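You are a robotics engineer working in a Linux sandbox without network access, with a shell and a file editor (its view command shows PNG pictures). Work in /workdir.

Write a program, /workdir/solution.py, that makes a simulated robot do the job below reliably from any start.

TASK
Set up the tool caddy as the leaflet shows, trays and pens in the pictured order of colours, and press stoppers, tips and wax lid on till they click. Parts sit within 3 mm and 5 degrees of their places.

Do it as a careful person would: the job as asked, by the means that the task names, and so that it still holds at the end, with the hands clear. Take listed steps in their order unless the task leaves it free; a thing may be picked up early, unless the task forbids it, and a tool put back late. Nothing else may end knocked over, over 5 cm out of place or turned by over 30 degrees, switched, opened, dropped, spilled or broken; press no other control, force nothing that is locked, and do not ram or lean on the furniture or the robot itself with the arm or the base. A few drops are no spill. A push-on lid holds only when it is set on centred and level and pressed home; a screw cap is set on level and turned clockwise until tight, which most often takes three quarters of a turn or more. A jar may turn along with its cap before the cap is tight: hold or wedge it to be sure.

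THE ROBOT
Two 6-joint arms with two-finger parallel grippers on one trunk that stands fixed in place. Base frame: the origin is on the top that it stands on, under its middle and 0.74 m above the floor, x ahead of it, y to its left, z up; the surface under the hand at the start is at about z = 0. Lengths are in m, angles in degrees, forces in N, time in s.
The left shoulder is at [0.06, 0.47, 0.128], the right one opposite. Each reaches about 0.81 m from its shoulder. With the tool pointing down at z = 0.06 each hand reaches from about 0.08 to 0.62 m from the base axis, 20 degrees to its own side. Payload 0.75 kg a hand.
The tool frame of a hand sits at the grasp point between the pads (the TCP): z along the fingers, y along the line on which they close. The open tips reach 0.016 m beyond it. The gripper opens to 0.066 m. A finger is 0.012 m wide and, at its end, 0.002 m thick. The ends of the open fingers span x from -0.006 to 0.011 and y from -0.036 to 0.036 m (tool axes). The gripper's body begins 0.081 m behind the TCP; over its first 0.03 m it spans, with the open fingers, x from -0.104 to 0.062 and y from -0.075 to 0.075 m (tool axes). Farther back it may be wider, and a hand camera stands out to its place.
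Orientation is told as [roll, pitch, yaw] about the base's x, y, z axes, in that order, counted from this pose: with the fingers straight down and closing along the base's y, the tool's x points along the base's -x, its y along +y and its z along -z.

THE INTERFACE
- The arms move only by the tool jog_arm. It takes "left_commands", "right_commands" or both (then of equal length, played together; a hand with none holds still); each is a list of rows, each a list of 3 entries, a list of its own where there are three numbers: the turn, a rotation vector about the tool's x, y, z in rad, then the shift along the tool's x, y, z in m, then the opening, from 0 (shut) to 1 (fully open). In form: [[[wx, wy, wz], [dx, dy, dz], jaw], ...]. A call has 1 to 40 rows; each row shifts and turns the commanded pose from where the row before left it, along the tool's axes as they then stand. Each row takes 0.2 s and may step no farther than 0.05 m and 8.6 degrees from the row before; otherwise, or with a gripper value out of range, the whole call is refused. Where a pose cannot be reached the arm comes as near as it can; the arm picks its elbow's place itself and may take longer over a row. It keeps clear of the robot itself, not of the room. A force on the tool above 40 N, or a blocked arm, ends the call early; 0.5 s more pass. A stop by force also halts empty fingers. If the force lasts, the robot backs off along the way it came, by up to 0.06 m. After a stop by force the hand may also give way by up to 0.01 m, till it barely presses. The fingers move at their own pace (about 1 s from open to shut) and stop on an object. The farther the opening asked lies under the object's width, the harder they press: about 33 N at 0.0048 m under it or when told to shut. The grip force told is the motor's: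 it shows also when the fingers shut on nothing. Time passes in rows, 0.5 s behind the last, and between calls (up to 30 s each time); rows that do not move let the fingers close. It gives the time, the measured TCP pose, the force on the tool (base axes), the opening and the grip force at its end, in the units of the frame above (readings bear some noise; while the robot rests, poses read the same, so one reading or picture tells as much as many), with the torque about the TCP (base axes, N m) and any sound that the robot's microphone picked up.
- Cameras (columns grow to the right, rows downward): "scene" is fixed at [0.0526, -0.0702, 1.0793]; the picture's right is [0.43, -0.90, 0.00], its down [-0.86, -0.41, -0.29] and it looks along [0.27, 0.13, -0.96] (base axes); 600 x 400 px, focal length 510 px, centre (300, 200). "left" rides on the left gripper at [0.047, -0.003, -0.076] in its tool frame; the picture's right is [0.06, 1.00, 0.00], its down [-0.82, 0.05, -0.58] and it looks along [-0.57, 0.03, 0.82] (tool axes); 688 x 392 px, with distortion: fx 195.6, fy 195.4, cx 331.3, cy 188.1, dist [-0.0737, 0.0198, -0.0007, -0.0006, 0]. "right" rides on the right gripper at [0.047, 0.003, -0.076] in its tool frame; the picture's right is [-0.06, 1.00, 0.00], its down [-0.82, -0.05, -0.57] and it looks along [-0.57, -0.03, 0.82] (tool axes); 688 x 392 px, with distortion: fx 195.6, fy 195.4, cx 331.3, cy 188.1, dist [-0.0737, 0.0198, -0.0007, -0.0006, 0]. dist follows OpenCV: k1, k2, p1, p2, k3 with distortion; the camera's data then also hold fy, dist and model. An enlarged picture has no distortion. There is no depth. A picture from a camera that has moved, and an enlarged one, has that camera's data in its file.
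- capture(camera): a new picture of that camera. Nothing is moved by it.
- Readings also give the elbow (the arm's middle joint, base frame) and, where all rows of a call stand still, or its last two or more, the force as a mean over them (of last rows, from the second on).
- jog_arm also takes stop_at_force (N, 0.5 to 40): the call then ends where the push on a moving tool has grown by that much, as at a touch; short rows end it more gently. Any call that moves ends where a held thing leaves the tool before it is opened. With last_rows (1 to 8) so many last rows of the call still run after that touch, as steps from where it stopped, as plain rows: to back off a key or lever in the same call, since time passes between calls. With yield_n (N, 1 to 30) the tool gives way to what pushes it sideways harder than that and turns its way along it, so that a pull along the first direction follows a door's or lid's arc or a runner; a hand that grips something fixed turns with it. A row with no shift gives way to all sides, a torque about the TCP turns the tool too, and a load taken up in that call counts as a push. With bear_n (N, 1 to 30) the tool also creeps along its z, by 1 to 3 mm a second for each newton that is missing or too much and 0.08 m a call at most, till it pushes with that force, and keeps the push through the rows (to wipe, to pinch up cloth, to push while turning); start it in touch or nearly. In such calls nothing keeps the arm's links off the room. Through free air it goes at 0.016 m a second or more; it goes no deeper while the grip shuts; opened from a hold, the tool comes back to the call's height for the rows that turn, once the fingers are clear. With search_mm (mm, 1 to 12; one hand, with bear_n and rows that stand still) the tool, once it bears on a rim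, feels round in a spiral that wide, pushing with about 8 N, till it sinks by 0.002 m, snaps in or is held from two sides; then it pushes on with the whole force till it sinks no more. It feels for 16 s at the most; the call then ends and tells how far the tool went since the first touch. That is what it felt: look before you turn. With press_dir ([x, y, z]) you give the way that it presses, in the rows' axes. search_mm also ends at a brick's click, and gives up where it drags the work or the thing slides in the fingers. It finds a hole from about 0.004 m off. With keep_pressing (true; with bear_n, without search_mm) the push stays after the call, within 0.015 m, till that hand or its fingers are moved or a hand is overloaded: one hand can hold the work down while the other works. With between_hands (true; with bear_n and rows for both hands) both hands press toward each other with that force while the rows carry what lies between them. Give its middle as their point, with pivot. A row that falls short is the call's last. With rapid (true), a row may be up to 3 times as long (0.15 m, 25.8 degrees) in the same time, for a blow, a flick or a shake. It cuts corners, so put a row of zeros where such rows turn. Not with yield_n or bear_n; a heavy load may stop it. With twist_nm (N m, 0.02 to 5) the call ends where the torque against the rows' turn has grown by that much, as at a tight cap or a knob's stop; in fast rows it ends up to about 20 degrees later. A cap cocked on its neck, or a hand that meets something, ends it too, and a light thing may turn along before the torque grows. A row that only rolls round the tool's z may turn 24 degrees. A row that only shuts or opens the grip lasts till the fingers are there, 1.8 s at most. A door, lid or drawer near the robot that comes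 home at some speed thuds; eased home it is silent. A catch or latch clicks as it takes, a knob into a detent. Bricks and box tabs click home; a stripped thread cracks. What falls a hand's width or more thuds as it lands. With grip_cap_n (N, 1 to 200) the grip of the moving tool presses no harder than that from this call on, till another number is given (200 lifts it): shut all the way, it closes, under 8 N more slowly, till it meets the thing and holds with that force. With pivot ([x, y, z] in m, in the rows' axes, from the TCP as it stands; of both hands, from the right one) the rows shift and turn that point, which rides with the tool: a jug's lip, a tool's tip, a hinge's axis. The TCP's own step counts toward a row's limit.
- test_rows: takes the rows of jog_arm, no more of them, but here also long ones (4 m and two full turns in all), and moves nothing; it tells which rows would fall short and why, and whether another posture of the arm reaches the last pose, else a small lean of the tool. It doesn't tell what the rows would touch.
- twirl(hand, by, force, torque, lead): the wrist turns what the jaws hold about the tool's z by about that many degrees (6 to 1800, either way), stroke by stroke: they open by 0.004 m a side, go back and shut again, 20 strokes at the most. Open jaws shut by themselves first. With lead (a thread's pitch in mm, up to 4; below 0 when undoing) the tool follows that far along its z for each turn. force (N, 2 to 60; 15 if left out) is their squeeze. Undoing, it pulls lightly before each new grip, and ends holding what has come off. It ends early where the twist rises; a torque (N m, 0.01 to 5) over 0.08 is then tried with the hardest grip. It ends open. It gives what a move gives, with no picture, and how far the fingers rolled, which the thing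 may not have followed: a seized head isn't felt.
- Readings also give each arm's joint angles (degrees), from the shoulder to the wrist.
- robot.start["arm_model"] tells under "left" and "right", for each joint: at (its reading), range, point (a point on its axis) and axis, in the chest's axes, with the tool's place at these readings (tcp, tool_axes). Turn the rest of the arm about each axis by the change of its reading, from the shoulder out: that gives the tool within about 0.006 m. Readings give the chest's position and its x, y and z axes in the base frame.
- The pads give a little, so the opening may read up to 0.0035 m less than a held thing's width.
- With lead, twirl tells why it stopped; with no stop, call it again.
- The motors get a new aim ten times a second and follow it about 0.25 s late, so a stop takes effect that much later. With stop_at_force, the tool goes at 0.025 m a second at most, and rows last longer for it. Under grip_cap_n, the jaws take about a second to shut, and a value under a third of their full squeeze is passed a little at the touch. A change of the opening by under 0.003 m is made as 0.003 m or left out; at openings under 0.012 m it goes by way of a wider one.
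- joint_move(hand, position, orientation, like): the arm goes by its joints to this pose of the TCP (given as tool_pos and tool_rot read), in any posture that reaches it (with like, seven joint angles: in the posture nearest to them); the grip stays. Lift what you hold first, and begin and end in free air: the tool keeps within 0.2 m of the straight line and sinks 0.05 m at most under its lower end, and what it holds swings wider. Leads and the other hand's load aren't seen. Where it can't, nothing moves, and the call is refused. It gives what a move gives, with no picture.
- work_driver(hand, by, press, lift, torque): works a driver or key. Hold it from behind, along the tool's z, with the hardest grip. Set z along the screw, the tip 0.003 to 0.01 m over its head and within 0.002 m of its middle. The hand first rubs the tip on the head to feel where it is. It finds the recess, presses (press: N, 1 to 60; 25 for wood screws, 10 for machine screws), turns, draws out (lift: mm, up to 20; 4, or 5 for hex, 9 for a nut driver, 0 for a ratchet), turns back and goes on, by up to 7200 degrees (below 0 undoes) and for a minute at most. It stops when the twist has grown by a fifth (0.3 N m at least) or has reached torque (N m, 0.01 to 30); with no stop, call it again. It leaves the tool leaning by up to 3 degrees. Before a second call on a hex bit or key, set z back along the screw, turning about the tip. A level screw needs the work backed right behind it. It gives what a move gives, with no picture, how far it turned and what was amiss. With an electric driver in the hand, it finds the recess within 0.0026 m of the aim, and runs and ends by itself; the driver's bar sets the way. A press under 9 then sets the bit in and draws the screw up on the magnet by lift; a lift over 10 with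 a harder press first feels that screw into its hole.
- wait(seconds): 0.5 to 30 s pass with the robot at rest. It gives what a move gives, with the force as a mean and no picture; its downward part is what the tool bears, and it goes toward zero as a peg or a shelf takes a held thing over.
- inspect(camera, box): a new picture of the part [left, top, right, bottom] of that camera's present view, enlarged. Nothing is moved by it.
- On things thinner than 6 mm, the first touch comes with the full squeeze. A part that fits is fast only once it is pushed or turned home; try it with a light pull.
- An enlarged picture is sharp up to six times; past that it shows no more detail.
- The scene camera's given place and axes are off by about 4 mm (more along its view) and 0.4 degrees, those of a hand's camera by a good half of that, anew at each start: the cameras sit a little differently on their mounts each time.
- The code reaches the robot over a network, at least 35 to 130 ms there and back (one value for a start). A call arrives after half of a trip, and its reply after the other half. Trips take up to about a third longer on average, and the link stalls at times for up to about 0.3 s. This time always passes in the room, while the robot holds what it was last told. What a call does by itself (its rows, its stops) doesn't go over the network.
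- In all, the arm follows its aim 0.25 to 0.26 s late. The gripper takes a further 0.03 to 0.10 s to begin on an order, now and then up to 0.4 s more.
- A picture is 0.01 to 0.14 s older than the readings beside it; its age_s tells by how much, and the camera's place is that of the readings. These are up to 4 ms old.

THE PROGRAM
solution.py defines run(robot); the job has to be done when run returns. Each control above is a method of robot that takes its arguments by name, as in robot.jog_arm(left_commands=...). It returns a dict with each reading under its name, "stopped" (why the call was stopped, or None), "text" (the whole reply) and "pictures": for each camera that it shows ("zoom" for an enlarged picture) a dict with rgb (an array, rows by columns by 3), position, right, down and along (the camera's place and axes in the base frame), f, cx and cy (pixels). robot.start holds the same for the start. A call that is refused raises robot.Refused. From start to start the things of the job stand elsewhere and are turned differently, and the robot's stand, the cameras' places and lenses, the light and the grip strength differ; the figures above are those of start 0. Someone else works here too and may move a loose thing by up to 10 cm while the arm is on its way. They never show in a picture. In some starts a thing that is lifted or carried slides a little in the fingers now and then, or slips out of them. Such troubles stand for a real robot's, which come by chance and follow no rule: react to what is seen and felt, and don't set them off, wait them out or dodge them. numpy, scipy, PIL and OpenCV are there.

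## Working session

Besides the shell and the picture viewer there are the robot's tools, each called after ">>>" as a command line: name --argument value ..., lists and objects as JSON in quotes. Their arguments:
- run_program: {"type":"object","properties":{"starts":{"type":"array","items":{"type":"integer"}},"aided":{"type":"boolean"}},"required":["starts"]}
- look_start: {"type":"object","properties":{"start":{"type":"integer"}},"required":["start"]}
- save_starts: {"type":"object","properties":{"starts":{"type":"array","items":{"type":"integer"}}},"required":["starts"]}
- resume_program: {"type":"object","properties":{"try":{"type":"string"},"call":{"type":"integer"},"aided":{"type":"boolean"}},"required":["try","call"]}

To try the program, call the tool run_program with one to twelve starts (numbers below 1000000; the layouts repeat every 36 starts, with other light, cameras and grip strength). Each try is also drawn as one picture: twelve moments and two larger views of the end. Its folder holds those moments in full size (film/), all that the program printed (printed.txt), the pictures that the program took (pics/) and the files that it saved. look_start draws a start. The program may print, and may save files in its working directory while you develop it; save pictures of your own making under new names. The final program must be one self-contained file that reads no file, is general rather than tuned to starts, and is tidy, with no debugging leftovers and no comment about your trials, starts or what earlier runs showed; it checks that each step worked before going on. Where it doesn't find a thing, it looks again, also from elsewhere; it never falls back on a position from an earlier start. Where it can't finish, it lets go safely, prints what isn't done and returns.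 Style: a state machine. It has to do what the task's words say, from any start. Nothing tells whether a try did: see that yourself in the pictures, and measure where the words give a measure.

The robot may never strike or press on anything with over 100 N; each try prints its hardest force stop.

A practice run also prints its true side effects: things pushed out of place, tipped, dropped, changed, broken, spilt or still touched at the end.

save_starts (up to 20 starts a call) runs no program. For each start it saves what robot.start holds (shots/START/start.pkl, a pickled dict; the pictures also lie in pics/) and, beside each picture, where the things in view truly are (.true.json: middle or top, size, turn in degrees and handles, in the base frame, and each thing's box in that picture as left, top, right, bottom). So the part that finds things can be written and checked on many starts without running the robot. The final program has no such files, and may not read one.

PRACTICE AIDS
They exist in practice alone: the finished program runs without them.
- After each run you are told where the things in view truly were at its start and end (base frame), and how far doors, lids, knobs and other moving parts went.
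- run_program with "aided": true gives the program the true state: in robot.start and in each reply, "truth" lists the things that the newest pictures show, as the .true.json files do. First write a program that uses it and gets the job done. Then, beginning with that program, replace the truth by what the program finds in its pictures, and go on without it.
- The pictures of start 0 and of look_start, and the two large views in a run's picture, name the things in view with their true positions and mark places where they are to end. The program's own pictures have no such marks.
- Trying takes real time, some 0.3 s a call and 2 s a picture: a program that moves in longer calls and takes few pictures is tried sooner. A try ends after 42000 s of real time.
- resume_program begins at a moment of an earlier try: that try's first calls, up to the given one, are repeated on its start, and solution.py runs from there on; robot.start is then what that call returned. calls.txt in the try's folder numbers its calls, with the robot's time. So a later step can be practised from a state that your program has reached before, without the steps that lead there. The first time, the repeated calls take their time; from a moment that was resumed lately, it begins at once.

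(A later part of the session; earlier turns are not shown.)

```bash
cd /workdir && cat src/arm.py src/world.py
```

```text
from parts import *

# ---------------------------------------------------------------- the arms

FULL_OPENING = 0.066
RESERVE = 4 * RAD


class Setback(Exception):
    """A step did not work; the job looks again and goes on from there."""


class Arm:
    """One arm with its hand camera: calibrated kinematics and moves that allow for friction."""

    # Prior spreads: the stand's shift and turn, the joints' zeros, the camera's shift and turn.
    SPREAD = np.r_[0.006, 0.006, 0.002, np.array([0.3, 0.3, 0.3, 1.5, 0.4, 0.5, 2.5, 2.5, 2.5]) * RAD,
                   [0.003] * 3, [0.25 * RAD] * 3]
    STIFFNESS = np.array([200.0, 280.0, 330.0, 70.0, 95.0, 30.0])

    def __init__(self, robot, name):
        start = robot.start
        self.robot, self.name = robot, name
        self.chain = Chain(start["arm_model"][name], start["chest position"])
        self.note(start)
        self.aim, self.bias, self.jaw = self.q.copy(), np.zeros(6), 1.0
        self.optics = {k: v for k, v in start["pictures"][name].items() if k != "rgb"}
        self.size = np.array(start["pictures"][name]["rgb"].shape[1::-1])
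        self.drawn_mount = inv(self.chain.forward(self.q)) @ camera_of(self.optics)
        self.calibrate(np.zeros(len(self.SPREAD)))
        self.grey = self.thing = self.hold = self.goal = None
        self.clicks, self.push, self.astray = 0, 0.0, False
        self.parking = self.solve(pose(TOOL_DOWN, [0.3, self.chain.shoulder[1], 0.3]))

    # Kinematics

    def calibrate(self, errors):
        self.errors = errors
        shoulder = pose(None, self.chain.shoulder)
        self.stand = nudged(shoulder, errors[:6]) @ inv(shoulder)
        self.zeros = errors[6:12]
        self.mount = nudged(self.drawn_mount, errors[12:])

    def tool(self, q=None):
        """The true pose of the tool at these joint readings."""
        return self.stand @ self.chain.forward((self.q if q is None else q) + self.zeros)

    def camera(self, q=None):
        return self.tool(q) @ self.mount

    def solve(self, T, reserve=RESERVE):
        """Joint readings for a true tool pose; None within reserve of a joint's end or of a singular posture."""
        q = self.chain.solve(inv(self.stand) @ T)
        if q is None:
            return None
        q = q - self.zeros
        left = min(self.chain.margin(q) - 2 * RAD, q[2] - 24 * RAD, q[4] - 8 * RAD, 146 * RAD - abs(q[3]))
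        return q if left > reserve else None

    def line(self, start, goal, step=0.01, rows=1):
        """Joint readings along a straight move of the tool; None if it leaves the reach."""
        distance, angle = gap(start, goal)
        count = max(rows, math.ceil(distance / step), math.ceil(angle / (3 * RAD)))
        path = [self.solve(blend(start, goal, (k + 1) / count), 0) for k in range(count)]
        if any(q is None for q in path) or np.abs(np.diff(path, axis=0)).max(initial=0) > 0.6:
            return None
        return path

    # Friction

    def play(self, q):
        """Where each joint rests against its aim under gravity, and half its dead band."""
        axes, points, T = self.chain.frames(q)
        torque = np.zeros(6)
        for weight, at, last in ((7.8, 0.3 * points[1] + 0.7 * points[2], 2),
                                 (7.4, (points[2] + points[3]) / 2, 3),
                                 (8.3, apply(T, [-0.018, 0, -0.115]), 6)):
            torque[:last] -= weight * np.cross(axes, at - points)[:last, 2]
        sag = np.array([0, 0.22, 0.4, -0.05, -0.04, 0]) + np.array([0, 0.153, 0, 0.6, 0.6, 0.5]) * torque
        band = np.array([0.13, 0.5 + 0.08 * abs(torque[1]), 0.42, 0.15, 0.22, 0.14])
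        return sag * RAD, band * RAD

    def lead(self):
        """How far each aim lies ahead of its joint."""
        return self.aim - self.q + self.play(self.q)[0] - self.bias

    # Commands

    def fuse(self, reading):
        """The joint angles that agree best with their own readings and with a reading of the tool."""
        T = self.chain.forward(self.joints)
        miss = np.r_[reading[:3, 3] - T[:3, 3], rotvec(reading[:3, :3] @ T[:3, :3].T)]
        J = self.chain.jacobian(self.joints)
        noise = spread(0.00012, 0.12)
        return self.joints + np.linalg.solve(J.T @ noise @ J + np.eye(6) / (0.04 * RAD) ** 2, J.T @ noise @ miss)

    def note(self, reply):
        self.joints = np.array(reply[self.name + "_joint angles"])[Chain.USED] * RAD
        self.q = self.fuse(pose(from_rpy(reply[self.name + "_tool_rot"]), reply[self.name + "_tool_pos"]))
        self.width = reply[self.name + "_grip_width"]
        self.force = np.array(reply.get(self.name + "_mean force") or reply[self.name + "_wrist_force"])
        self.reply = reply

    def reset(self, q):
        """Goes to q by the joints, after which the arm's aim is known again."""
        T = self.chain.forward(q)
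        self.note(self.robot.joint_move(hand=self.name, position=T[:3, 3].tolist(), orientation=to_rpy(T),
                                        like=np.insert(q / RAD, 2, 0.0).tolist()))
        self.aim, self.bias, self.push, self.astray = q.copy(), np.zeros(6), 0.0, False

    def regain(self):
        """After a call that was cut short: lifts the tool clear and makes the arm's aim known again."""
        self.aim, self.push, self.astray = self.q.copy(), 0.0, False
        tool = self.tool()
        for way in (Z, -tool[:3, 2]):
            path = self.line(tool, shifted(tool, 0.03 * way))
            if path:
                self.follow(path, free=False)
                break
        self.reset(self.q)

    def send(self, aims, opening=None):
        """Plays joint aims as rows."""
        self.jaw = self.jaw if opening is None else float(np.clip(opening / FULL_OPENING, 0, 1))
        rows, at, before = [], self.chain.forward(self.aim), self.aim
        for aim in aims:
            count = int(np.abs(aim - before).max() / (10 * RAD))
            while True:
                count += 1
                marks = [self.chain.forward(before + (aim - before) * k / count) for k in range(count + 1)]
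                if (np.max([gap(a, b) for a, b in zip(marks, marks[1:])], 0) < (0.045, 8 * RAD)).all():
                    break
            for mark in marks[1:]:
                step = offset_of(at, mark).round(4)
                rows.append([step[3:].tolist(), step[:3].tolist(), self.jaw])
                at = nudged(at, step)
            before = aim
        self.astray = True
        for first in range(0, len(rows), 40):
            self.note(self.robot.jog_arm(**{self.name + "_commands": rows[first:first + 40]}))
            self.clicks += any(line.startswith("heard") and ("click" in line or "snap" in line)
                               for line in self.reply["text"].splitlines())
            trace_sound(self.reply)
            if self.reply["stopped"] or "out of reach" in self.reply["text"]:
                raise Setback(self.reply["stopped"] or "the arm fell short")
        self.aim, self.astray = before, False

    def follow(self, path, opening=None, free=True, push=0.0):
        """Takes the joints along a path, each led through its dead band first; push is added to their aims."""
        lead, start = self.lead() - self.push, self.q
        aims, before, run = [], start, np.zeros(6)
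        for q in path:
            move = q - before
            sag, band = self.play(q)
            way = np.sign(move)
            least = band * np.where(np.abs(run + move) > 1.0 * RAD, 1.0, 0.9)
            wanted = np.where(np.abs(move) > 0.015 * RAD, way * np.clip(way * lead, least, band + 0.3 * RAD),
                              np.clip(lead, -0.8 * band, 0.8 * band))
            if not aims and np.abs(wanted - lead).max() > 0.2 * RAD:
                aims.append(start - self.play(start)[0] + self.bias + lead + 0.8 * (wanted - lead) + self.push)
            aims.append(q - sag + self.bias + wanted + push)
            run = np.where(run * move >= 0, run + move, move)
            lead, before = wanted, q
        self.push = push
        self.send(aims, opening)
        trace_move(self, start, path[-1], free)
        if free:
            slid = np.abs(run) - np.sign(run) * (before - self.q) > 1.0 * RAD
            self.bias += 0.25 * np.where(slid, self.lead() - np.sign(run) * self.play(self.q)[1], 0)

    def move(self, *poses, step=0.01, rows=3, opening=None, free=True):
        """Takes the tool along straight lines through these poses."""
        path, at = [], self.tool() if free else self.goal
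        for T in poses:
            piece = self.line(at, T, step, rows)
            if piece is None:
                raise Setback("a straight move is out of reach")
            path, at = path + piece, T
        self.goal = at
        self.follow(path, opening, free)

    def settle(self, T, point, tolerance):
        """Moves until a point of the tool is where pose T has it, within tolerance sideways and twice that in height."""
        for tries in range(12):
            self.move(T)
            miss = apply(self.tool(), point) - apply(T, point)
            trace("settle", miss * 1000)
            if np.linalg.norm(miss * [1, 1, 0.5]) < tolerance + 0.00007 * tries:
                break

    def grip(self, opening):
        self.send([self.aim], opening)

    def bear(self, T, point, force):
        """Heads for a pose, pushing with a force (base axes) at a point of the tool."""
        q = self.solve(T, 0)
        if q is None:
            raise Setback("a push is out of reach")
        axes, points, tool = self.chain.frames(self.q + self.zeros)
        self.goal = T
        self.follow([q] * 4, free=False, push=np.cross(axes, apply(tool, point) - points) @ force / self.STIFFNESS)

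    def ease(self):
        """Takes all push off the tool, where it stands."""
        self.push, self.goal = 0.0, self.tool()
        self.send([self.q - self.play(self.q)[0] + self.bias] * 2)

    # Pictures

    def aimed(self, eye, target, up):
        """The tool pose that puts the camera at eye, with the target in the part of its view above the fingers."""
        along = unit(np.subtract(target, eye))
        right = unit(np.cross(along, up))
        return pose(np.c_[right, np.cross(along, right), along] @ rx(-27 * RAD), eye) @ inv(self.mount)

    def look(self, points=None, most=6.0):
        """An enlarged picture that holds these points (base frame), or the whole view."""
        low, high = np.zeros(2), self.size.astype(float)
        if points is not None:
            C = apply(inv(self.camera()), points)
            xy = np.clip(C[:, :2] / np.maximum(C[:, 2:], 0.01), -2, 2)
            square = np.minimum((xy ** 2).sum(1, keepdims=True), 4)
            k1, k2 = self.optics["dist"][:2]
            uv = xy * (1 + k1 * square + k2 * square ** 2) * self.optics["f"] + [self.optics["cx"], self.optics["cy"]]
            uv = np.clip(uv, 0, self.size)
            half = self.size * max(0.5 / most, (np.ptp(uv, axis=0) / self.size).max() / 2)
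            middle = np.clip((uv.min(0) + uv.max(0)) / 2, half, self.size - half)
            low, high = middle - half, middle + half
        return self.zoom(np.r_[low, high])

    def zoom(self, box):
        picture = self.robot.inspect(camera=self.name, box=[int(round(b)) for b in box])["pictures"]["zoom"]
        q = self.fuse(camera_of(picture) @ inv(self.drawn_mount))
        view = View(picture, self.camera(q))
        view.arm, view.q, view.opening = self, q, self.width
        view.held = [(self.thing.kind.shape, self.tool(q) @ self.hold)] if self.thing else []
        trace_view(view)
        return view
from sight import *

# ------------------------------------------------------ the room and routes

FIRST_MARGIN, TRAVEL_MARGIN = 0.045, 0.018
CLUTTER_HEIGHT = 0.12
MAP_LOW, MAP_HIGH, MAP_CELL = np.array([-0.1, -0.85]), np.array([0.85, 0.95]), 0.004


def block(T, low, high):
    """An obstacle: the pose of a box's middle and half its size."""
    return T @ pose(None, np.add(low, high) / 2), np.subtract(high, low) / 2


def block_corners(box):
    return apply(box[0], box_points(-box[1], box[1], 10.0))


def beam(a, b, radius):
    along = unit(b - a)
    side = unit(np.cross(along, [0.01, 0.02, 1]))
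    return block(pose(np.c_[along, side, np.cross(along, side)], a), [-radius] * 3,
                 [np.linalg.norm(b - a) + radius, radius, radius])


def distances(P, boxes):
    """The distance from each point to the nearest box; inside one, it is below zero."""
    frames, halves = np.array([b[0] for b in boxes]), np.array([b[1] for b in boxes])
    beyond = np.abs((P - frames[:, None, :3, 3]) @ frames[:, :3, :3]) - halves[:, None]
    return (np.linalg.norm(np.maximum(beyond, 0), axis=2) + np.minimum(beyond.max(2), 0)).min(0)


HAND_BODY = np.vstack([box_points(low, high, 0.02) for low, high in HAND_BOXES])


def hand_points(opening):
    """Points over the hand in its own frame, and the room that each one needs."""
    heights = np.array([15.3, 9, 2, -8, -20, -32, -45, -62]) * MM
    fingers = np.stack([finger_corners(opening, side, heights).reshape(2, -1, 3) for side in (-1, 1)], 1)
    fingers = np.vstack([(fingers[0] + s * (fingers[1] - fingers[0])).reshape(-1, 3) for s in (0, 1 / 3, 2 / 3, 1)])
    return np.vstack([fingers, HAND_BODY]), np.r_[0.0008 + 0.07 * (0.0153 - fingers[:, 2]), np.full(len(HAND_BODY), 0.008)]


class World:
    """What is known of the table, and routes for the arms that keep clear of it."""

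    def __init__(self, arms):
        self.arms, self.things = arms, []
        self.caddy = self.leaflet = self.clutter = None
        self.middle = 0.0
        self.pen_rest = {}
        self.margin = FIRST_MARGIN
        self.random = np.random.default_rng(0)
        self.hands, self.open_hand = {}, hand_points(FULL_OPENING)[0][::3]

    def other(self, arm):
        return self.arms[arm is self.arms[0]]

    def fixtures(self):
        boxes = [block(pose(rz(turn * RAD)), [-0.051, -0.021, 0], [0.051, 0.021, 0.033]) for turn in (0, 45, 90, 135)]
        boxes += [block(np.eye(4), [-0.034, -0.034, 0], [0.034, 0.034, 0.095]),
                  block(np.eye(4), [-0.022, -0.022, 0], [0.022, 0.022, 1.2])]
        for arm in self.arms:
            foot = arm.chain.shoulder * [1, 1, 0]
            boxes += [block(pose(rz(turn * RAD), foot), [-0.1, -0.042, 0], [0.1, 0.042, 0.015]) for turn in (0, 45, 90, 135)]
            boxes.append(block(pose(None, foot), [-0.06, -0.06, 0], [0.06, 0.06, 0.17]))
        if self.leaflet is not None:
            boxes.append(block(self.leaflet, [-0.216, -0.006, -0.17], [0.216, 0.303, 0.006]))
        return boxes

    def neighbours(self):
        """The room that other kits' leaflets may take on either side."""
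        if self.leaflet is None:
            return []
        return [block(shifted(self.leaflet, [0, self.middle + side - self.leaflet[1, 3], 0]), [-0.3, -0.006, -0.17], [0.3, 0.303, 0.03])
                for side in (-0.9, 0.97)]

    def in_area(self, point):
        """Whether a point lies in this job's part of the table."""
        return -0.05 < point[0] < 0.75 and abs(point[1] - self.middle) < 0.63

    def arm_blocks(self, arm, q):
        """The boxes round an arm in a posture."""
        _, points, tool = arm.chain.frames(q)
        return ([beam(points[1], points[2], 0.05), beam(points[2], points[3], 0.045),
                 block(tool, [-0.03, -0.06, -0.08], [0.03, 0.06, 0.016])] + [block(tool, *b) for b in HAND_BOXES])

    def caddy_blocks(self):
        if self.caddy is None:
            return []
        return [block(self.caddy, [-0.132, -0.083, 0], [0.132, 0.083, 0.018]),
                block(self.caddy, [-0.132, 0.03, 0], [0.054, 0.083, 0.034])]

    def obstacles(self, arm, skip=()):
        """The boxes that an arm has to keep clear of once the other one is parked."""
        boxes = self.fixtures() + self.neighbours() + self.caddy_blocks() + sum(self.pen_rest.values(), [])
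        boxes += self.arm_blocks(self.other(arm), self.other(arm).parking)
        return boxes + [t.block(t.T) for t in self.things if t.T is not None and t not in skip and t is not arm.thing]

    def free(self, P, boxes):
        """The distance from each point to the table, the boxes and whatever else stands about."""
        low, high = P.min(0) - 0.1, P.max(0) + 0.1
        spans = [(T[:3, 3], np.abs(T[:3, :3]) @ half) for T, half in boxes]
        near = [b for b, (middle, span) in zip(boxes, spans) if (middle + span > low).all() and (middle - span < high).all()]
        room = np.minimum(P[:, 2], distances(P, near) if near else 0.1)
        if self.clutter is None:
            return room
        beside = sample(self.clutter, (P[:, :2] - MAP_LOW) / MAP_CELL)
        return np.minimum(room, np.hypot(beside, np.maximum(P[:, 2] - CLUTTER_HEIGHT, 0)))

    def room(self, arm, q, boxes, opening, load=None):
        """How much more room than it needs the arm has at q; load is the points of what it holds."""
        key = round(opening, 3)
        if key not in self.hands:
            self.hands[key] = hand_points(key)
        P, need = self.hands[key]
        _, joints, T = arm.chain.frames(q + arm.zeros)
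        forearm = apply(arm.stand, joints[3] + np.linspace(0, 0.8, 8)[:, None] * (joints[2] - joints[3]))
        if load is not None:
            P, need = np.vstack([P, load]), np.r_[need, np.full(len(load), 0.002)]
        P, need = np.vstack([apply(arm.stand @ T, P), forearm]), np.r_[need, np.full(len(forearm), 0.05)]
        return float(min((self.free(P, boxes) - need).min(), self.barred(apply(T, self.open_hand))))

    def barred(self, P):
        """How far these points of a hand stay outside the domes that the robot keeps clear round its feet and mast."""
        domes = np.array([[*arm.chain.shoulder[:2], 0.08, 0.121] for arm in self.arms] + [[0, 0, 0.1, 0.06]])
        d = P - domes[:, None, :3]
        d[..., 2] = np.maximum(d[..., 2], 0)
        return (np.linalg.norm(d, axis=2).min(1) - domes[:, 3]).min()

    def route(self, arm, goal, opening, boxes):
        """Joint readings that take the arm to the goal with room to spare, or None."""
        load = apply(arm.hold, arm.thing.kind.skin) if arm.thing else None
        room = lambda q: self.room(arm, q, boxes, opening, load)

        def way_out(q):
            T, best = arm.tool(q), (room(q), [q])
            for way in (Z, unit(Z - T[:3, 2]), -T[:3, 2], unit(Z + unit((arm.chain.shoulder - T[:3, 3]) * [1, 1, 0]))):
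                path, least = [q], min(room(q), 0) - 0.002
                while best[0] < self.margin and len(path) < 16:
                    step = arm.solve(shifted(T, way * 0.012 * len(path)), 0)
                    if step is None or np.abs(step - path[-1]).max() > 0.4 or room(step) < least:
                        break
                    path = path + [step]
                    best = max(best, (room(step) - 0.0002 * len(path), path), key=lambda b: b[0])
            return best

        (first, up), (last, down) = way_out(arm.q), way_out(goal)
        margin = min(self.margin, first, last) - 0.003

        def clear(a, b):
            count = int(np.abs(b - a) @ [0.6, 0.6, 0.45, 0.2, 0.25, 0.12] / 0.025) + 2
            return all(room(a + (b - a) * k / count) >= margin for k in self.random.permutation(np.arange(1, count)))

        a, b = up[-1], down[-1]
        for vias in self.detours(arm, a, b):
            stops = [a] + vias + [b]
            if all(room(q) >= margin for q in vias) and all(clear(p, q) for p, q in zip(stops, stops[1:])):
                corners = [q for via in vias for q in (via, via)]
                return up[1:] + [a] * (len(up) > 1) + corners + [b] * (len(down) > 1) + down[::-1]
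        return None

    def reach(self, arm, goal, opening=None):
        """Takes an arm to a posture, after the other one has been parked; tells whether there was a way."""
        path = None if goal is None else self.route(arm, goal, max(arm.width, opening or 0), self.obstacles(arm))
        if path is not None:
            self.park(self.other(arm))
            arm.follow(path + [goal], opening)
        return path is not None

    def travel(self, arm, tool, opening=None):
        """Takes an arm to a pose of its tool."""
        if not self.reach(arm, arm.solve(tool, 0), opening):
            trace("no way", arm.name, arm.q / RAD, tool[:3, 3] * 1000, arm.solve(tool, 0) is not None)
            raise Setback("there is no free way")

    def lowest(self, arm):
        """The tool's pose straight below its present one at which the part in the hand is about to touch."""
        boxes, load, tool = self.obstacles(arm), apply(arm.hold, arm.thing.kind.skin), arm.tool()
        while (q := arm.solve(shifted(tool, -0.002 * Z), 0)) is not None and self.room(arm, q, boxes, arm.width, load) > -0.002:
            tool = shifted(tool, -0.002 * Z)
        return tool

    def park(self, arm):
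        if np.abs(arm.q - arm.parking).max() > 5 * RAD:
            other = self.other(arm)
            path = self.route(arm, arm.parking, arm.width, self.obstacles(arm) + self.arm_blocks(other, other.q))
            if path is None:
                raise Setback(f"the {arm.name} arm can't get clear")
            arm.follow(path + [arm.parking])

    def detours(self, arm, a, b):
        """Lists of stops between two postures, the shortest first."""
        yield []
        raised = lambda q, by: arm.solve(shifted(arm.tool(q), by))
        options = []
        for height in (0.03, 0.06, 0.1, 0.15, 0.22):
            for back in (0, 0.07, 0.14):
                by = np.array([-back, 0, height])
                options += [[raised(a + (b - a) * s, by)] for s in (0.5, 0.25, 0.75)]
                options += [[raised(a, by)], [raised(b, by)], [raised(a, by), raised(b, by)]]
        for _ in range(150):
            stops = a + (b - a) * np.sort(self.random.random((2, 1)), 0) + self.random.normal([0, -0.3, 0, 0, 0, 0], 0.35, (2, 6))
            options.append([arm.solve(arm.tool(q)) for q in stops])
        length = lambda vias: np.linalg.norm(np.diff([a] + vias + [b], axis=0) * [3, 3, 3, 1, 1, 1], axis=1).sum()
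        hubs = [arm.parking] + [arm.solve(pose(TOOL_DOWN, [0.3, arm.chain.shoulder[1] * s, 0.3])) for s in (0.6, 0.2)]
        for hub in (hub for hub in hubs if hub is not None):
            options += [[hub], [np.r_[hub[:3], a[3:]], np.r_[hub[:3], b[3:]]]]
        yield from sorted((vias for vias in options if all(q is not None for q in vias)), key=length)

    def in_sight(self, eye, points, boxes):
        """Whether no box stands between the eye and the points."""
        lines = points + np.linspace(0.012, 0.4, 50)[:, None, None] * (eye - points) / np.linalg.norm(eye - points, axis=1, keepdims=True)
        lines = lines[np.linalg.norm(lines - points, axis=2) < np.linalg.norm(eye - points, axis=1)]
        return distances(lines, boxes).min() > 0.001

    def vantages(self, arm, target, distance, tilts, skip=(), lowest=0.0):
        """Postures from which the camera sees a target, with the direction from the target to the camera."""
        boxes, found = self.obstacles(arm), []
        screens = self.obstacles(arm, skip)
        for tilt in tilts:
            for bearing in range(0, 360, 30) if tilt else [0]:
                way = rz(bearing * RAD) @ ry(tilt * RAD) @ Z
                eye = target + distance * way
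                if self.in_sight(eye, target[None], screens):
                    poses = [arm.aimed(eye, target, rz(roll * RAD) @ X) for roll in range(10, 360, 30)]
                    found += [(arm.solve(T), way) for T in poses if T[2, 3] > lowest]
        found = [(q, way) for q, way in found if q is not None]
        return found, lambda q: self.room(arm, q, boxes, FULL_OPENING) > self.margin + 0.003

    def screen(self, view, skip=(), caddy=True):
        """The pixels of a view that the robot, the leaflet, the caddy and the known parts cover."""
        boxes = self.fixtures() + (self.caddy_blocks() if caddy else [])
        boxes += self.arm_blocks(self.other(view.arm), self.other(view.arm).parking)
        _, joints, _ = view.arm.chain.frames(view.q)
        bodies = [block_corners(b) for b in boxes + [beam(joints[1], joints[2], 0.045)]]
        bodies += [apply(t.T, t.kind.hull) for t in self.things if t.T is not None and t not in skip]
        return cover(view, bodies, 2) | finger_mask(view)

    def put(self, thing, T):
        """Notes where a part lies, and the piece of the rest under a pen that lies on it."""
        thing.T = T
        if thing.kind is PEN and abs(T[2, 2]) < 0.1 and abs(T[2, 3] - PEN_REST_FLOOR - 0.007) < 0.003:
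            foot = pose(rz(heading(T[:3, 2])), T[:3, 3] * [1, 1, 0])
            self.pen_rest[thing] = [block(foot, [x0, -0.03, 0], [x1, 0.03, z]) for x0, x1, z in PEN_REST]

    def put_caddy(self, T):
        """Notes where the caddy stands, with what is seated on it."""
        for thing in self.things:
            if thing.seated:
                thing.T = T @ inv(self.caddy) @ thing.T
        self.caddy = T

    def place_of(self, thing):
        """The pose that a part is to have."""
        host = thing.host
        return (self.caddy if not host else host.T if host.seated else self.place_of(host)) @ thing.seat

    def bodies(self, skip=()):
        """The shapes and poses of the caddy and what is seated on it."""
        return [(CADDY.shape, self.caddy)] + [(t.kind.shape, t.T) for t in self.things if t.seated and t not in skip]

    def assembly(self):
        """The same in the caddy's own frame."""
        return [(shape, inv(self.caddy) @ T) for shape, T in self.bodies()]

    def map_clutter(self, views, caddies):
        """Notes where coloured things stand that aren't the job's; the caddy may have had any of these poses."""
        shape = tuple(((MAP_HIGH - MAP_LOW) / MAP_CELL).astype(int)[::-1])
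        own = [block_corners(b) for b in sum(self.pen_rest.values(), [])] + [apply(T, CADDY.corners) for T in caddies]
        masks = [cv2.dilate(self.screen(v) | cover(v, own), np.ones((19, 19), np.uint8)) for v in views]
        image, seen = flatten(views, pose(None, np.r_[MAP_LOW, 0]), shape, MAP_CELL, masks)
        _, saturation, value = hsv(image)
        there = (seen & (saturation > 0.33) & (value > 0.2)).astype(np.uint8)
        there = cv2.morphologyEx(there, cv2.MORPH_OPEN, np.ones((3, 3), np.uint8))
        self.clutter = cv2.distanceTransform(1 - there, cv2.DIST_L2, 5) * MAP_CELL
```

```bash
cd /workdir && cat src/plan.py src/look.py
```

```text
from world import *

# -------------------------------------------------------- choosing a grasp

HOVER = 0.035
SPARES = (0.016, 0.009)
LET_GO = 0.007


class Grasp:
    """An arm's hold on a part: the tool's pose in the part's frame, and how the open hand comes to it."""

    def __init__(self, arm, G, width, cost):
        self.arm, self.G, self.width, self.cost = arm, G, width, cost
        self.spare = self.way = None


def grasps(kind, T, arms):
    """The ways to take hold of a part that rests at T, closing on a level line."""
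    R, foot = T[:3, :3], apply(T, kind.hull)[:, 2].min()
    upright = abs(R[2, 2]) > 0.7
    for axis, point, width, cost in kind.grips:
        if axis is not None:
            lines = [R @ axis, -R @ axis]
        elif upright:
            lines = [R @ rz(a * RAD) @ X for a in range(0, 360, 20)]
        else:
            lines = [unit(np.cross(R[:, 2], Z)), unit(np.cross(Z, R[:, 2]))]
        for y in (y for y in lines if abs(y[2]) < 0.4):
            for tilt in np.arange(-45, 46, 15) if len(lines) > 2 else np.arange(-60, 61, 7.5):
                z = rot(y * tilt * RAD) @ unit(y * y[2] - Z)
                x = np.cross(y, z)
                end = apply(T, point) + 0.0015 * z
                end += Z * max(0, foot + kind.lowest - end[2] + 0.005 * abs(x[2]))
                G = inv(T) @ pose(np.c_[x, y, z], end) @ pose(None, -FINGER_END)
                yield from (Grasp(arm, G, width, cost) for arm in arms)


def entry(kind, seat, G):
    """The poses by which a part that is held at G goes into its seat.

    What has no chamfer dips in with one edge first, slides up to the pocket's wall and is then levelled.
    """
    if kind not in (TRAY, POT):
        return [shifted(seat, h * seat[:3, 2]) for h in (kind.sink + 0.002, kind.sink - 0.002, 0.003)]
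    ahead = Y if kind is TRAY else unit(np.cross(G[:3, 1], Z))
    ahead = -ahead if kind is POT and ahead @ G[:3, 2] < 0 else ahead
    edge, axis = ahead * kind.half[1], np.cross(Z, ahead)
    steps = ([(8, -4, 8.5), (8, -4, 2.5), (7, 0, 1.5), (3.5, 0.6, 0.5), (0, 0.3, 0)] if kind is TRAY else
             [(15, -4, 8.5), (15, -4, 3.5), (13, -0.3, 2.5), (0, 0, 0.5)])
    return [seat @ pose(rot(axis * tilt * RAD), edge + (on * ahead + up * Z) * MM) @ pose(None, -edge)
            for tilt, on, up in steps]


def strain(arm, tool):
    """The cost of working at a tool pose; infinite out of reach."""
    q = arm.solve(tool) if tool[2, 2] < -0.45 else None
    if q is None:
        return math.inf
    near_limit = np.array([55 * RAD - q[2], 30 * RAD - q[4], 15 * RAD - arm.chain.margin(q), abs(q[3]) - 100 * RAD])
    return math.acos(min(1, -tool[2, 2])) ** 2 + 5 * (np.maximum(near_limit, 0) ** 2).sum()


def cheapest(options, count=None):
    """The options (cost first) that are possible at all, cheapest first."""
    return sorted((o for o in options if o[0] < math.inf), key=lambda o: o[0])[:count]


class Planner:
    """Picks the arm, the grasp and where the part goes next: its seat, or a better spot on the table."""

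    NOTHING = (math.inf, None, None)

    def __init__(self, world, thing):
        self.world, self.thing, self.kind = world, thing, thing.kind
        self.seat = world.place_of(thing)
        self.before = [t for t in world.things[:world.things.index(thing)] if t.open]
        self.now = {arm: world.obstacles(arm, [thing]) for arm in world.arms}
        self.later = {arm: world.obstacles(arm, [thing] + self.before) + [t.block(world.place_of(t)) for t in self.before]
                      for arm in world.arms}

    def clear(self, grasp, poses, spare, boxes, least=0.0):
        """Whether the hand can go through the poses of the part with its fingers that much apart."""
        arm = grasp.arm
        path = [arm.solve(T @ grasp.G) for T in poses]
        return (all(q is not None for q in path) and np.abs(np.diff(path, axis=0)).max() < 0.5
                and all(self.world.room(arm, q, boxes[arm], grasp.width + spare) >= least for q in path))

    def approach(self, grasp, T, spare, boxes):
        """The step from the part at T to where the hand sets out for it: upward, else along the fingers."""
        for way in (HOVER * Z, -HOVER * (T @ grasp.G)[:3, 2], HOVER / 2 * Z):
            if self.clear(grasp, [shifted(T, way * s) for s in (0, 0.5, 1)], spare, boxes):
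                return way
        return None

    def enters(self, grasp, T):
        """Whether the hand can take the part into its seat at T, let go and leave."""
        poses, rise = entry(self.kind, T, grasp.G), self.kind.sink + 0.03
        return (self.clear(grasp, [shifted(T, Z * h) for h in (0, rise / 2, rise)], LET_GO, self.later)
                and self.clear(grasp, [shifted(poses[0], 0.01 * Z)] + poses, 0.0, self.later, -0.001))

    def reachable(self):
        T = self.thing.T
        like = lambda g, arm, R: g.arm is arm and np.trace(R.T @ (T @ g.G)[:3, :3]) > 1 + 2 * math.cos(20 * RAD)
        return cheapest((g.cost + strain(g.arm, T @ g.G) + 0.6 * sum(like(g, *f) for f in self.thing.tried), g)
                        for g in grasps(self.kind, T, self.world.arms))

    def walled_in(self):
        """Whether the parts that go on the caddy before this one will leave no room to take it."""
        return all(self.approach(g, self.thing.T, SPARES[0] + 0.006, self.later) is None for _, g in self.reachable())

    def picks(self):
        """The grasps that work on the part where it lies, cheapest first."""
        found = []
        for cost, grasp in self.reachable():
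            for k, grasp.spare in enumerate(SPARES):
                grasp.way = self.approach(grasp, self.thing.T, grasp.spare, self.now)
                if grasp.way is not None:
                    found.append((cost + 0.3 * k + 0.2 * (grasp.way[2] < HOVER), grasp))
                    break
        return cheapest(found)

    def seatings(self, grasp):
        """The part's poses in its seat that this grasp can reach, cheapest first, each with its cost."""
        if abs(grasp.G[2, 1]) > 0.5:
            return []
        return cheapest((strain(grasp.arm, T @ grasp.G) + 0.4 * max(0, -(T @ grasp.G)[2, 0]), T)
                        for T in self.kind.alike(self.seat))

    def seating(self, grasp):
        return next((o for o in self.seatings(grasp) if self.enters(grasp, o[1])), None)

    def direct(self, picks):
        """The cheapest grasp that takes the part to its seat: cost, grasp and the part's pose there."""
        best = self.NOTHING
        for cost, grasp in picks:
            if cost > best[0]:
                break
            options = self.seatings(grasp)
            found = options and cost + options[0][0] < best[0] and self.seating(grasp)
            if found and cost + found[0] < best[0]:
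                best = cost + found[0], grasp, found[1]
        return best

    def spots(self, R, count):
        """Poses on free parts of the table, turned at random about the upright."""
        world = self.world
        places = level(world.random.uniform([0.12, -0.4], [0.52, 0.45], (8 * count, 2)), 0) + world.middle * Y
        boxes = sum(self.now.values(), [])
        room = np.minimum(distances(places, boxes), sample(world.clutter, (places[:, :2] - MAP_LOW) / MAP_CELL))
        places = places[room > np.linalg.norm(self.kind.half) + 0.025][:count]
        return [self.kind.resting(rz(world.random.uniform(0, 2 * math.pi)) @ R, p) for p in places]

    def ways_up(self, picks):
        """The orientations in which the part can be put down: as it is, or tipped about a closing line."""
        R = self.kind.levelled(self.thing.T[:3, :3])
        found = [R]
        for turned in (R @ rot(g.G[:3, 1] * a * RAD) for _, g in picks for a in (-90, 90)):
            if len(found) < 5 and all(turned[2] @ other[2] < 0.7 for other in found) and self.kind.stands(turned):
                found.append(self.kind.levelled(turned))
        return found

    def by_table(self, picks, R):
        """The cheapest move to a spot where the part rests in orientation R and from which it can go to its seat."""
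        finals = [(self.seating(g), g) for g in grasps(self.kind, pose(R), self.world.arms)]
        finals = cheapest(((found[0] + g.cost, g) for found, g in finals if found), 40)
        options = []
        for T in self.spots(R, 300) if finals else ():
            firsts, seconds = (cheapest(((cost + strain(g.arm, T @ g.G), g) for cost, g in leg), 3)
                               for leg in (picks[:40], finals))
            far = np.linalg.norm(T[:3, 3] - self.thing.T[:3, 3]) + np.linalg.norm(T[:3, 3] - self.seat[:3, 3])
            options += [(a + b + 0.5 * far + 0.7, first, second, T) for a, first in firsts for b, second in seconds]
        for cost, first, second, T in cheapest(options, 600):
            if (self.approach(first, T, LET_GO, self.now) is not None
                    and self.approach(second, T, SPARES[0] + 0.014, self.later) is not None):
                return cost, first, T
        return self.NOTHING

    def nearer(self, picks, ways_up):
        """A move to an easy spot before the arm that leaves the part no less upright."""
        options = []
        for R in ways_up:
            for T in self.spots(R, 60):
                for cost, grasp in picks[:30]:
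                    easy = grasp.arm.chain.shoulder * [0, 0.5, 0] + [0.27, 0, 0]
                    cost += strain(grasp.arm, T @ grasp.G) + 3 * np.linalg.norm(T[:3, 3] - easy) + 3 * max(0, -R[2, 2])
                    options.append((cost, grasp, T))
        return next((o for o in cheapest(options, 300) if self.approach(o[1], o[2], LET_GO, self.now) is not None),
                    self.NOTHING)

    def choose(self, picks, may_seat=True):
        """The grasp, the part's next pose, and whether that is its seat."""
        best = direct = self.direct(picks) if may_seat and not self.before else self.NOTHING
        ways_up = self.ways_up(picks)
        for R in ways_up:
            if best[0] > (2.2 if R is ways_up[0] else 10):
                best = min(best, self.by_table(picks, R), key=lambda o: o[0])
        if best[1] is None:
            best = self.nearer(picks, ways_up)
        if best[1] is None:
            raise Setback("no grasp takes it to its place")
        return best[1], best[2], best is direct
from plan import *

# ------------------------------------------------------------ looking about

SWEEP = [(0.2, 0.06), (0.27, 0.25), (0.38, 0.43), (0.45, 0.61)]
LANES = [(0.33, -0.25), (0.52, -0.42), (0.17, -0.12), (0.42, -0.33)]
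FAIR_FIT, GOOD_FIT, GOOD_MERIT = 0.52, 0.62, 1.55


class Lookout:
    """Takes the hand cameras where they can see, and keeps the world up to date."""

    def __init__(self, world):
        self.world, self.arms = world, world.arms
        self.calibration = Calibration(self.arms)
        self.sweeps, self.refuted = 0, []

    def sweep(self):
        """Pictures of the whole table from high above; each sweep stands a little elsewhere."""
        views, lanes = [], LANES[self.sweeps % len(LANES)]
        self.sweeps += 1
        for arm, y in zip(self.arms, np.add(lanes, self.world.middle)):
            for eye, target in SWEEP:
                q = arm.solve(arm.aimed([eye, y, 0.39], [target, y, 0], X))
                if self.world.reach(arm, q, None if arm.thing else FULL_OPENING):
                    views += [arm.zoom([left, 0, left + 260, 148]) for left in (20, 214, 408)]
            if arm.grey is None:
                arm.grey = table_grey([v for v in views if v.arm is arm])
        return views

    def watch(self, target, distance, tilts, skip=(), facing=None, used=None, arms=None):
        """Takes a camera to where it sees the target, and gives that arm.

        It prefers a short way, a view against facing, and one unlike those in used, to which it is added.
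        """
        options = []
        for arm in arms or [a for a in self.arms if a.thing] or self.arms:
            found, roomy = self.world.vantages(arm, target, distance, tilts, skip, 0.07)
            for q, way in found:
                cost = np.abs(q - arm.q) @ [0.4, 0.3, 0.3, 0.1, 0.1, 0.06] + 0.3 * strain(arm, arm.tool(q))
                cost += sum(max(0, way @ other - 0.9) * 20 for other in used or ())
                options.append((cost if facing is None else cost - 4 * way @ facing, arm, q, way, roomy))
        for _, arm, q, way, roomy in sorted(options, key=lambda o: o[0]):
            if roomy(q) and self.world.reach(arm, q):
                if used is not None:
                    used.append(way)
                return arm
        raise Setback("no camera can get a view there")

    # The caddy

    def rough_caddies(self, views):
        """Where each arm's views of a sweep show the caddy, the surest first."""
        found = [caddy_guesses([v for v in views if v.arm is arm], (0.05, -0.5), (0.65, 0.6), 1)[0] for arm in self.arms]
        found = [T for score, T in sorted(found, key=lambda f: -f[0]) if score > 0.45]
        if not found:
            raise Setback("the caddy is not in sight")
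        return found

    def calibrate(self, arm, distances, lowest, count):
        """Looks at the caddy from postures that differ as much as they can, and learns the arm's errors."""
        world, calibration = self.world, self.calibration
        options = []
        for distance in distances:
            found, roomy = world.vantages(arm, apply(world.caddy, [0, 0, 0.04]), distance, (0, 15, 30, 45), (), lowest)
            options += [q for q, _ in found]
        known = [q for a, q, *_ in calibration.sightings if a is arm]
        chosen = []
        while options and len(chosen) < count:
            apart = np.linalg.norm((np.array(options)[:, None] - (known + chosen or [arm.q])) * [2, 2, 1, 1, 1, 0.5], axis=2).min(1)
            q = options.pop(int(np.argmax(apart)))
            if roomy(q):
                chosen.append(q)
        for q in sorted(chosen, key=lambda q: q[5] * (1 if arm.q[5] < 0 else -1)):
            if not world.reach(arm, q):
                continue
            view = arm.look(apply(world.caddy, CADDY.corners * [1.25, 1.35, 1]))
            mask = cover(view, [block_corners(b) for b in world.fixtures()[-1:]]) | finger_mask(view)
            fit = fit_caddy(view, CADDY.group, world.caddy, 0.02, mask) if calibration.places else Fit(world.caddy)
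            if fit.score < 0.8:
                fit = max(fit, seek_caddy(view, CADDY.group, world.caddy, mask), key=lambda f: f.score)
            trace_fit("calibrate", view, fit, world.caddy)
            if fit.score > 0.75:
                if not calibration.places or calibration.moved(view, fit):
                    calibration.begin(fit.T)
                calibration.add(view, fit)
                world.caddy = calibration.caddy

    def calibrated(self, least):
        return all(sum(s[0] is arm for s in self.calibration.sightings) >= least for arm in self.arms)

    def caddy_in(self, view, doubt, others=()):
        """Takes the caddy's pose from a close view, as the arm's present posture has it; tells whether it is there."""
        world = self.world
        level_pose = Calibration.standing(world.caddy)
        prior = spread([doubt, doubt, 0.0008], [0.25, 0.25, doubt * 500])
        fit = fit_pose([view], world.assembly(), level_pose, prior, doubt + 0.002, view.held + list(others), [finger_mask(view)])
        trace_fit("caddy", view, fit, world.caddy)
        if fit.score > GOOD_FIT:
            world.put_caddy(fit.T)
        return fit.score > GOOD_FIT

    def find_caddy(self):
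        """Looks for the caddy round where it last stood."""
        world, used = self.world, []
        for distance in (0.34, 0.4, 0.28):
            arm = self.watch(apply(world.caddy, [0, 0, 0.04]), distance, (0, 15, 30), world.things, used=used)
            view = arm.look(world.caddy[:3, 3] + level(circle(0.24, count=8), 0))
            mask = finger_mask(view) | cover(view, [apply(T, shape.vertices) for shape, T in view.held], 4)
            fit = fit_caddy(view, world.assembly(), world.caddy, 0.012, mask)
            if fit.score < 0.8:
                fit = max(fit, seek_caddy(view, world.assembly(), world.caddy, mask), key=lambda f: f.score)
            trace_fit("find caddy", view, fit, world.caddy)
            if fit.score > GOOD_FIT:
                world.put_caddy(Calibration.standing(fit.T))
                return
        raise Setback("the caddy is not in sight")

    # The leaflet

    def find_leaflet(self, views):
        for view in views:
            view.pose = view.arm.camera(view.q)
        T, score = find_leaflet([v for v in views if v.pose[0, 3] > 0.3])
        trace("leaflet", score, T[:3, 3] * 1000)
        if score < 0.4:
            raise Setback("the leaflet is not in sight")
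        self.world.leaflet = T

    def read_orders(self):
        """The colours of the trays and of the pens as the leaflet shows them, from left to right."""
        leaflet, used = self.world.leaflet, []
        row = apply(leaflet, on_sheet([(40, 200), (385, 200), (385, 297), (40, 297)]))
        best = {TRAY: (None, 0.0), PEN: (None, 0.0)}
        for _ in range(5):
            arm = self.watch(row.mean(0), 0.3, (15, 30, 45, 60), facing=leaflet[:3, 2], used=used)
            view = arm.look(row)
            for kind, drawn in ((TRAY, TRAYS_DRAWN), (PEN, PENS_DRAWN)):
                best[kind] = max(best[kind], read_order(view, leaflet, kind, drawn), key=lambda o: o[1])
            trace("orders", view.number, *best.values())
            if all(sure > 0.8 for _, sure in best.values()):
                break
        if any(sure < 0.2 for _, sure in best.values()):
            raise Setback("the leaflet's colours can't be read")
        return best[TRAY][0], best[PEN][0]

    # The parts

    def find_parts(self, views):
        """Notes where the views of a sweep show the parts whose places aren't known."""
        world = self.world
        missing = [t for t in world.things if t.T is None]
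        for kind, colour in sorted(dict.fromkeys((t.kind, t.colour) for t in missing), key=lambda k: k[1] == "white"):
            masks = [world.screen(v) for v in views]
            for rests in (kind.rests[:1], kind.rests):
                things = [t for t in missing if (t.kind, t.colour) == (kind, colour) and t.T is None]
                fits = [f for v, mask in zip(views, masks) if things for f in sightings(v, kind, colour, mask, rests)]
                for fit in fits:
                    fit.middle = apply(fit.T, kind.middle)
                    fit.merit -= 0.2 * sum(k is kind and np.linalg.norm(fit.middle - m) < 0.02 for k, m in self.refuted)
                for fit in sorted(fits, key=lambda f: -f.merit):
                    taken = any(t.kind is kind and t.T is not None and np.linalg.norm(fit.middle - t.middle) < 0.02 for t in world.things)
                    if things and fit.merit > GOOD_MERIT and world.in_area(fit.middle) and not taken:
                        trace("found", kind.name, colour, fit.merit, fit.middle * 1000)
                        world.put(things.pop(0), fit.T)

    def examine(self, thing):
        """Takes close looks at a loose part till its pose is plain; if it has gone, wider ones round its place."""
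        world, kind = self.world, thing.kind
        size, misses, used = np.linalg.norm(kind.half), 0, []
        for _ in range(6):
            distance, within = (0.3, 0.16) if misses else (0.15 + size, 0.02)
            middle = thing.middle
            arm = self.watch(middle + 0.012 * Z, distance, (0, 15, 30), [thing], used=used)
            view = arm.look(middle + level(circle(size + within, count=8), 0))
            mask = world.screen(view, [thing])
            fits = sightings(view, kind, thing.colour, mask, kind.rests, middle, within)
            stayed = judged(view, kind, fit_resting(view, kind, thing.T, 0.003, mask), 0.7, mask)
            fit = max(fits + [stayed] * (stayed.score > 0.75), key=lambda f: f.merit, default=None)
            trace("examine", thing.name, view.number, *[f"{f.merit:.2f}/{f.lead:.2f}" for f in fits + [stayed]])
            if fit and fit.merit > GOOD_MERIT:
                trace_fit("examine " + thing.name, view, fit, thing.T)
                same_way_up = abs(fit.T[2, 2] - thing.T[2, 2]) < 0.5
                world.put(thing, fit.T)
                if not misses and same_way_up and fit.lead > 0.04 and fit.score > (0.8, 0.72)[len(used) > 2]:
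                    return True
                misses = 0
            else:
                misses += 1
                if misses > 2:
                    break
        self.refuted.append((kind, thing.middle))
        thing.T = None
        return False

    def lying(self, arm, thing):
        """Fits a part that lies under the open hand."""
        view = arm.look(thing.corners(0.008))
        fit = fit_resting(view, thing.kind, thing.T, 0.003, finger_mask(view), self.world.bodies([thing]), 0.0008)
        trace_fit("lying " + thing.name, view, fit, thing.T)
        return fit

    def held(self, arm, doubt=0.0003):
        """Measures the hold on a part, which is known to within doubt unless it has slid; tells whether it was seen."""
        kind = arm.thing.kind
        view = arm.look(apply(arm.tool() @ arm.hold, kind.corners + 0.004 * np.sign(kind.corners - kind.middle)))
        tool, pads = arm.tool(view.q), inv(arm.hold) @ pose(None, FINGER_END)
        fingers = [(finger_shapes(view.opening + 0.003), tool)]

        def fit_from(turned, shift, turn, slide=0.0):
            guess = tool @ arm.hold @ pads @ pose(ry(turned * RAD)) @ inv(pads)
            prior = spread([shift, min(shift, 0.001), shift], [min(turn, 2), turn, min(turn, 2)], pads)
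            return fit_pose([view], kind.group, guess, freed(prior, 4 * turn * (kind is TIP)),
                            min(0.003, 0.001 + shift), fingers, slide=slide)

        fit = fit_from(0, doubt, 1500 * doubt)
        trace_fit("held " + arm.thing.name, view, fit, tool @ arm.hold)
        for enough, turns, slides in ((0.85, (0, -12, 12, -25, 25), (0, 0.008)), (GOOD_FIT, range(-70, 71, 10), (0.006, 0.016))):
            if fit.score < enough:
                best = max((fit_from(turned, 0.004, 6, slide) for turned in turns for slide in slides), key=lambda f: f.score)
                if best.score > fit.score + 0.12:
                    fit = best
                    trace_fit("slid " + arm.thing.name, view, best, tool @ arm.hold)
        if fit.score > FAIR_FIT:
            arm.hold = inv(tool) @ fit.T
        return fit.score > FAIR_FIT

    def host_in(self, view, host):
        """The pose of the part that a held part goes on."""
        prior = spread(0.0006, [1.5, 1.5, 0.1] if host.kind is PEN else 0.6)
        fit = fit_pose([view], host.kind.group, host.T, prior, 0.003, self.world.bodies([host]) + view.held, [finger_mask(view)])
        trace_fit("host " + host.name, view, fit, host.T)
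        if fit.score < FAIR_FIT:
            raise Setback(f"the {host.name} isn't as it should be")
        return fit.T

    def seated_in(self, view, thing):
        """Fits a part at its place on the caddy."""
        aside = 0.002 if thing.kind is TIP else 0.001
        prior = freed(spread([aside, aside, 0.002], 2.5), 10 * (thing.kind is TIP))
        fits = [fit_pose([view], thing.kind.group, thing.T @ pose(rz(turn * RAD)), prior, 0.003, self.world.bodies([thing]), [finger_mask(view)])
                for turn in ((0, -15, 15) if thing.kind is TIP else (0,))]
        fit = max(fits, key=lambda f: f.score)
        trace_fit("seated " + thing.name, view, fit, thing.kind.nearest(self.world.place_of(thing), fit.T))
        return fit

    def in_place(self, thing):
        """The best fit of a part at its place, from up to three sides."""
        best, used = Fit(thing.T), []
        while len(used) < 3 and best.score < 0.8:
            arm = self.watch(thing.middle + 0.02 * Z, 0.16, (30, 45) if thing.kind is TIP else (45, 60), [thing], used=used)
            view = arm.look(thing.corners(0.025))
            before = self.world.caddy
            self.caddy_in(view, 0.002, [] if thing.seated else [(thing.kind.shape, thing.T)])
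            change = self.world.caddy @ inv(before)
            best.T, thing.T = change @ best.T, thing.T if thing.seated else change @ thing.T
            best = max(best, self.seated_in(view, thing), key=lambda f: f.score)
        return best

    def doubtful(self):
        """The seated parts that two views of the whole caddy don't bear out."""
        world, used = self.world, []
        left = [t for t in world.things if t.seated]
        for _ in range(2):
            arm = self.watch(apply(world.caddy, [0, 0, 0.06]), 0.28, (30, 45), world.things, facing=-world.caddy[:3, 1], used=used)
            view = arm.look(np.vstack([apply(world.caddy, CADDY.corners)] + [t.corners() for t in left]))
            if not self.caddy_in(view, 0.003):
                self.find_caddy()
                continue
            fits = [(t, self.seated_in(view, t)) for t in left]
            left = [t for t, fit in fits if fit.score < 0.7 or gap(fit.T, t.T)[0] > 0.003]
            if not left:
                break
        return left
```

```bash
cd /workdir && cat dg.py; cat off.py; cat rs.py; cat tr.sh; ls runs | tail -5; ls runs/030* | head -30
```

```text
# dg.py RUN[:start]: digest of the notable lines of the traces
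import sys,glob,re
a=sys.argv[1].split(':'); low=float(sys.argv[2]) if len(sys.argv)>2 else 0.66
for run in sorted(glob.glob(f'/workdir/runs/{int(a[0]):03d}_start{a[1] if len(a)>1 else "*"}')):
    print('==',run.split('/')[-1]); head=''; shown=None; last=''; who=''
    for l in open(run+'/trace.txt'):
        l=l.rstrip().replace('-of-the-','-').replace(' of the ',' ').replace('    . ',' ')
        if l.startswith('['):
            p=l.split(); st=p[3]; head=f'{p[0][1:]} {st}'
            if st=='locate': who=' '.join(p[4:])
            if st in('turn','search','replan','release','abandon') or (st,last) in(('align','press'),('plan','check')): print(head,'|',who)
            last=st; continue
        m=re.match(r' fit (\S+) (\S+)',l)
        if 'SETBACK' in l or 'Error' in l or 'no way' in l or (l.startswith(' >>') and 'snap' not in l and 'click' not in l) or (m and (float(m[2])<low or 'slid' in m[1] and max(map(abs,map(float,re.findall(r'-?\d+\.\d',l.split('[',1)[1]))))>3)):
            print(head,l.strip()[:150])
"""offline replay helpers"""
from devrun import *
from dev import sheet
def rundir(r):
    a=str(r).split(':'); return sorted(glob.glob(f'/workdir/runs/{int(a[0]):03d}_start{a[1] if len(a)>1 else "*"}'))[0]
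def state(r,call,name='*'): return load(sorted(glob.glob(f'{rundir(r)}/states/{call:04d}_{name}.pk*'))[0])[0]
def view_of(r,n,job):
    d=pickle.load(open(f'{rundir(r)}/views/{n:03d}.pkl','rb')); a=[a for a in job.arms if a.name==d['arm']][0]
    v=View(dict(rgb=cv2.imdecode(d['png'],1),f=d['f'],cx=d['centre'][0]+.5,cy=d['centre'][1]+.5),a.camera(d['q'])); v.arm,v.q,v.opening,v.number=a,d['q'],d['opening'],n; v.held=[(a.thing.kind.shape,a.tool(v.q)@a.hold)] if a.thing else []; return v
def scratch():
    import shutil; shutil.rmtree('/workdir/runs/000_start0',ignore_errors=True); os.makedirs('/workdir/runs/000_start0'); os.chdir('/workdir/runs/000_start0'); tracing.ON['print']=True; tracing.log=print
# rs.py RUN CALL [stop expression] [exec]: sets up a resume
import sys,glob,json
run=sorted(glob.glob(f'/workdir/runs/{int(sys.argv[1].split(":")[0]):03d}_start{sys.argv[1].split(":")[1] if ":" in sys.argv[1] else "*"}'))[0]
c=sys.argv[2]; name=None
if ':' in c: c,name=c.split(':')
f=sorted(glob.glob(f'{run}/states/{int(c):04d}_{name or "*"}.pk*'))
print(f)
json.dump(dict(resume=f[0],stop=sys.argv[3] if len(sys.argv)>3 else '',exec=sys.argv[4] if len(sys.argv)>4 else '',state=sys.argv[5] if len(sys.argv)>5 else ''),open('/workdir/conf.json','w'))
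#!/bin/bash
# tr.sh RUN[:start] [grep -v pattern]
r=${1%%:*}; s=${1#*:}; [ "$s" = "$1" ] && s='*'
cat /workdir/runs/$(printf %03d $r)_start$s/trace.txt | sed 's/-of-the-/-/; s/ of the / /; s/^    \. / /' | uniq | grep -vE "${2:-^\$}" | cut -c1-${3:-140}
030_start29
030_start3
030_start4
030_start5
030_start6
runs/030_start13:
calls.txt
film
film.png
fits
moves.pkl
pics
printed.txt
solution.py
states
trace.txt
views

runs/030_start29:
calls.txt
film
film.png
fits
moves.pkl
pics
printed.txt
solution.py
states
trace.txt
views

runs/030_start3:
calls.txt
film
film.png
```

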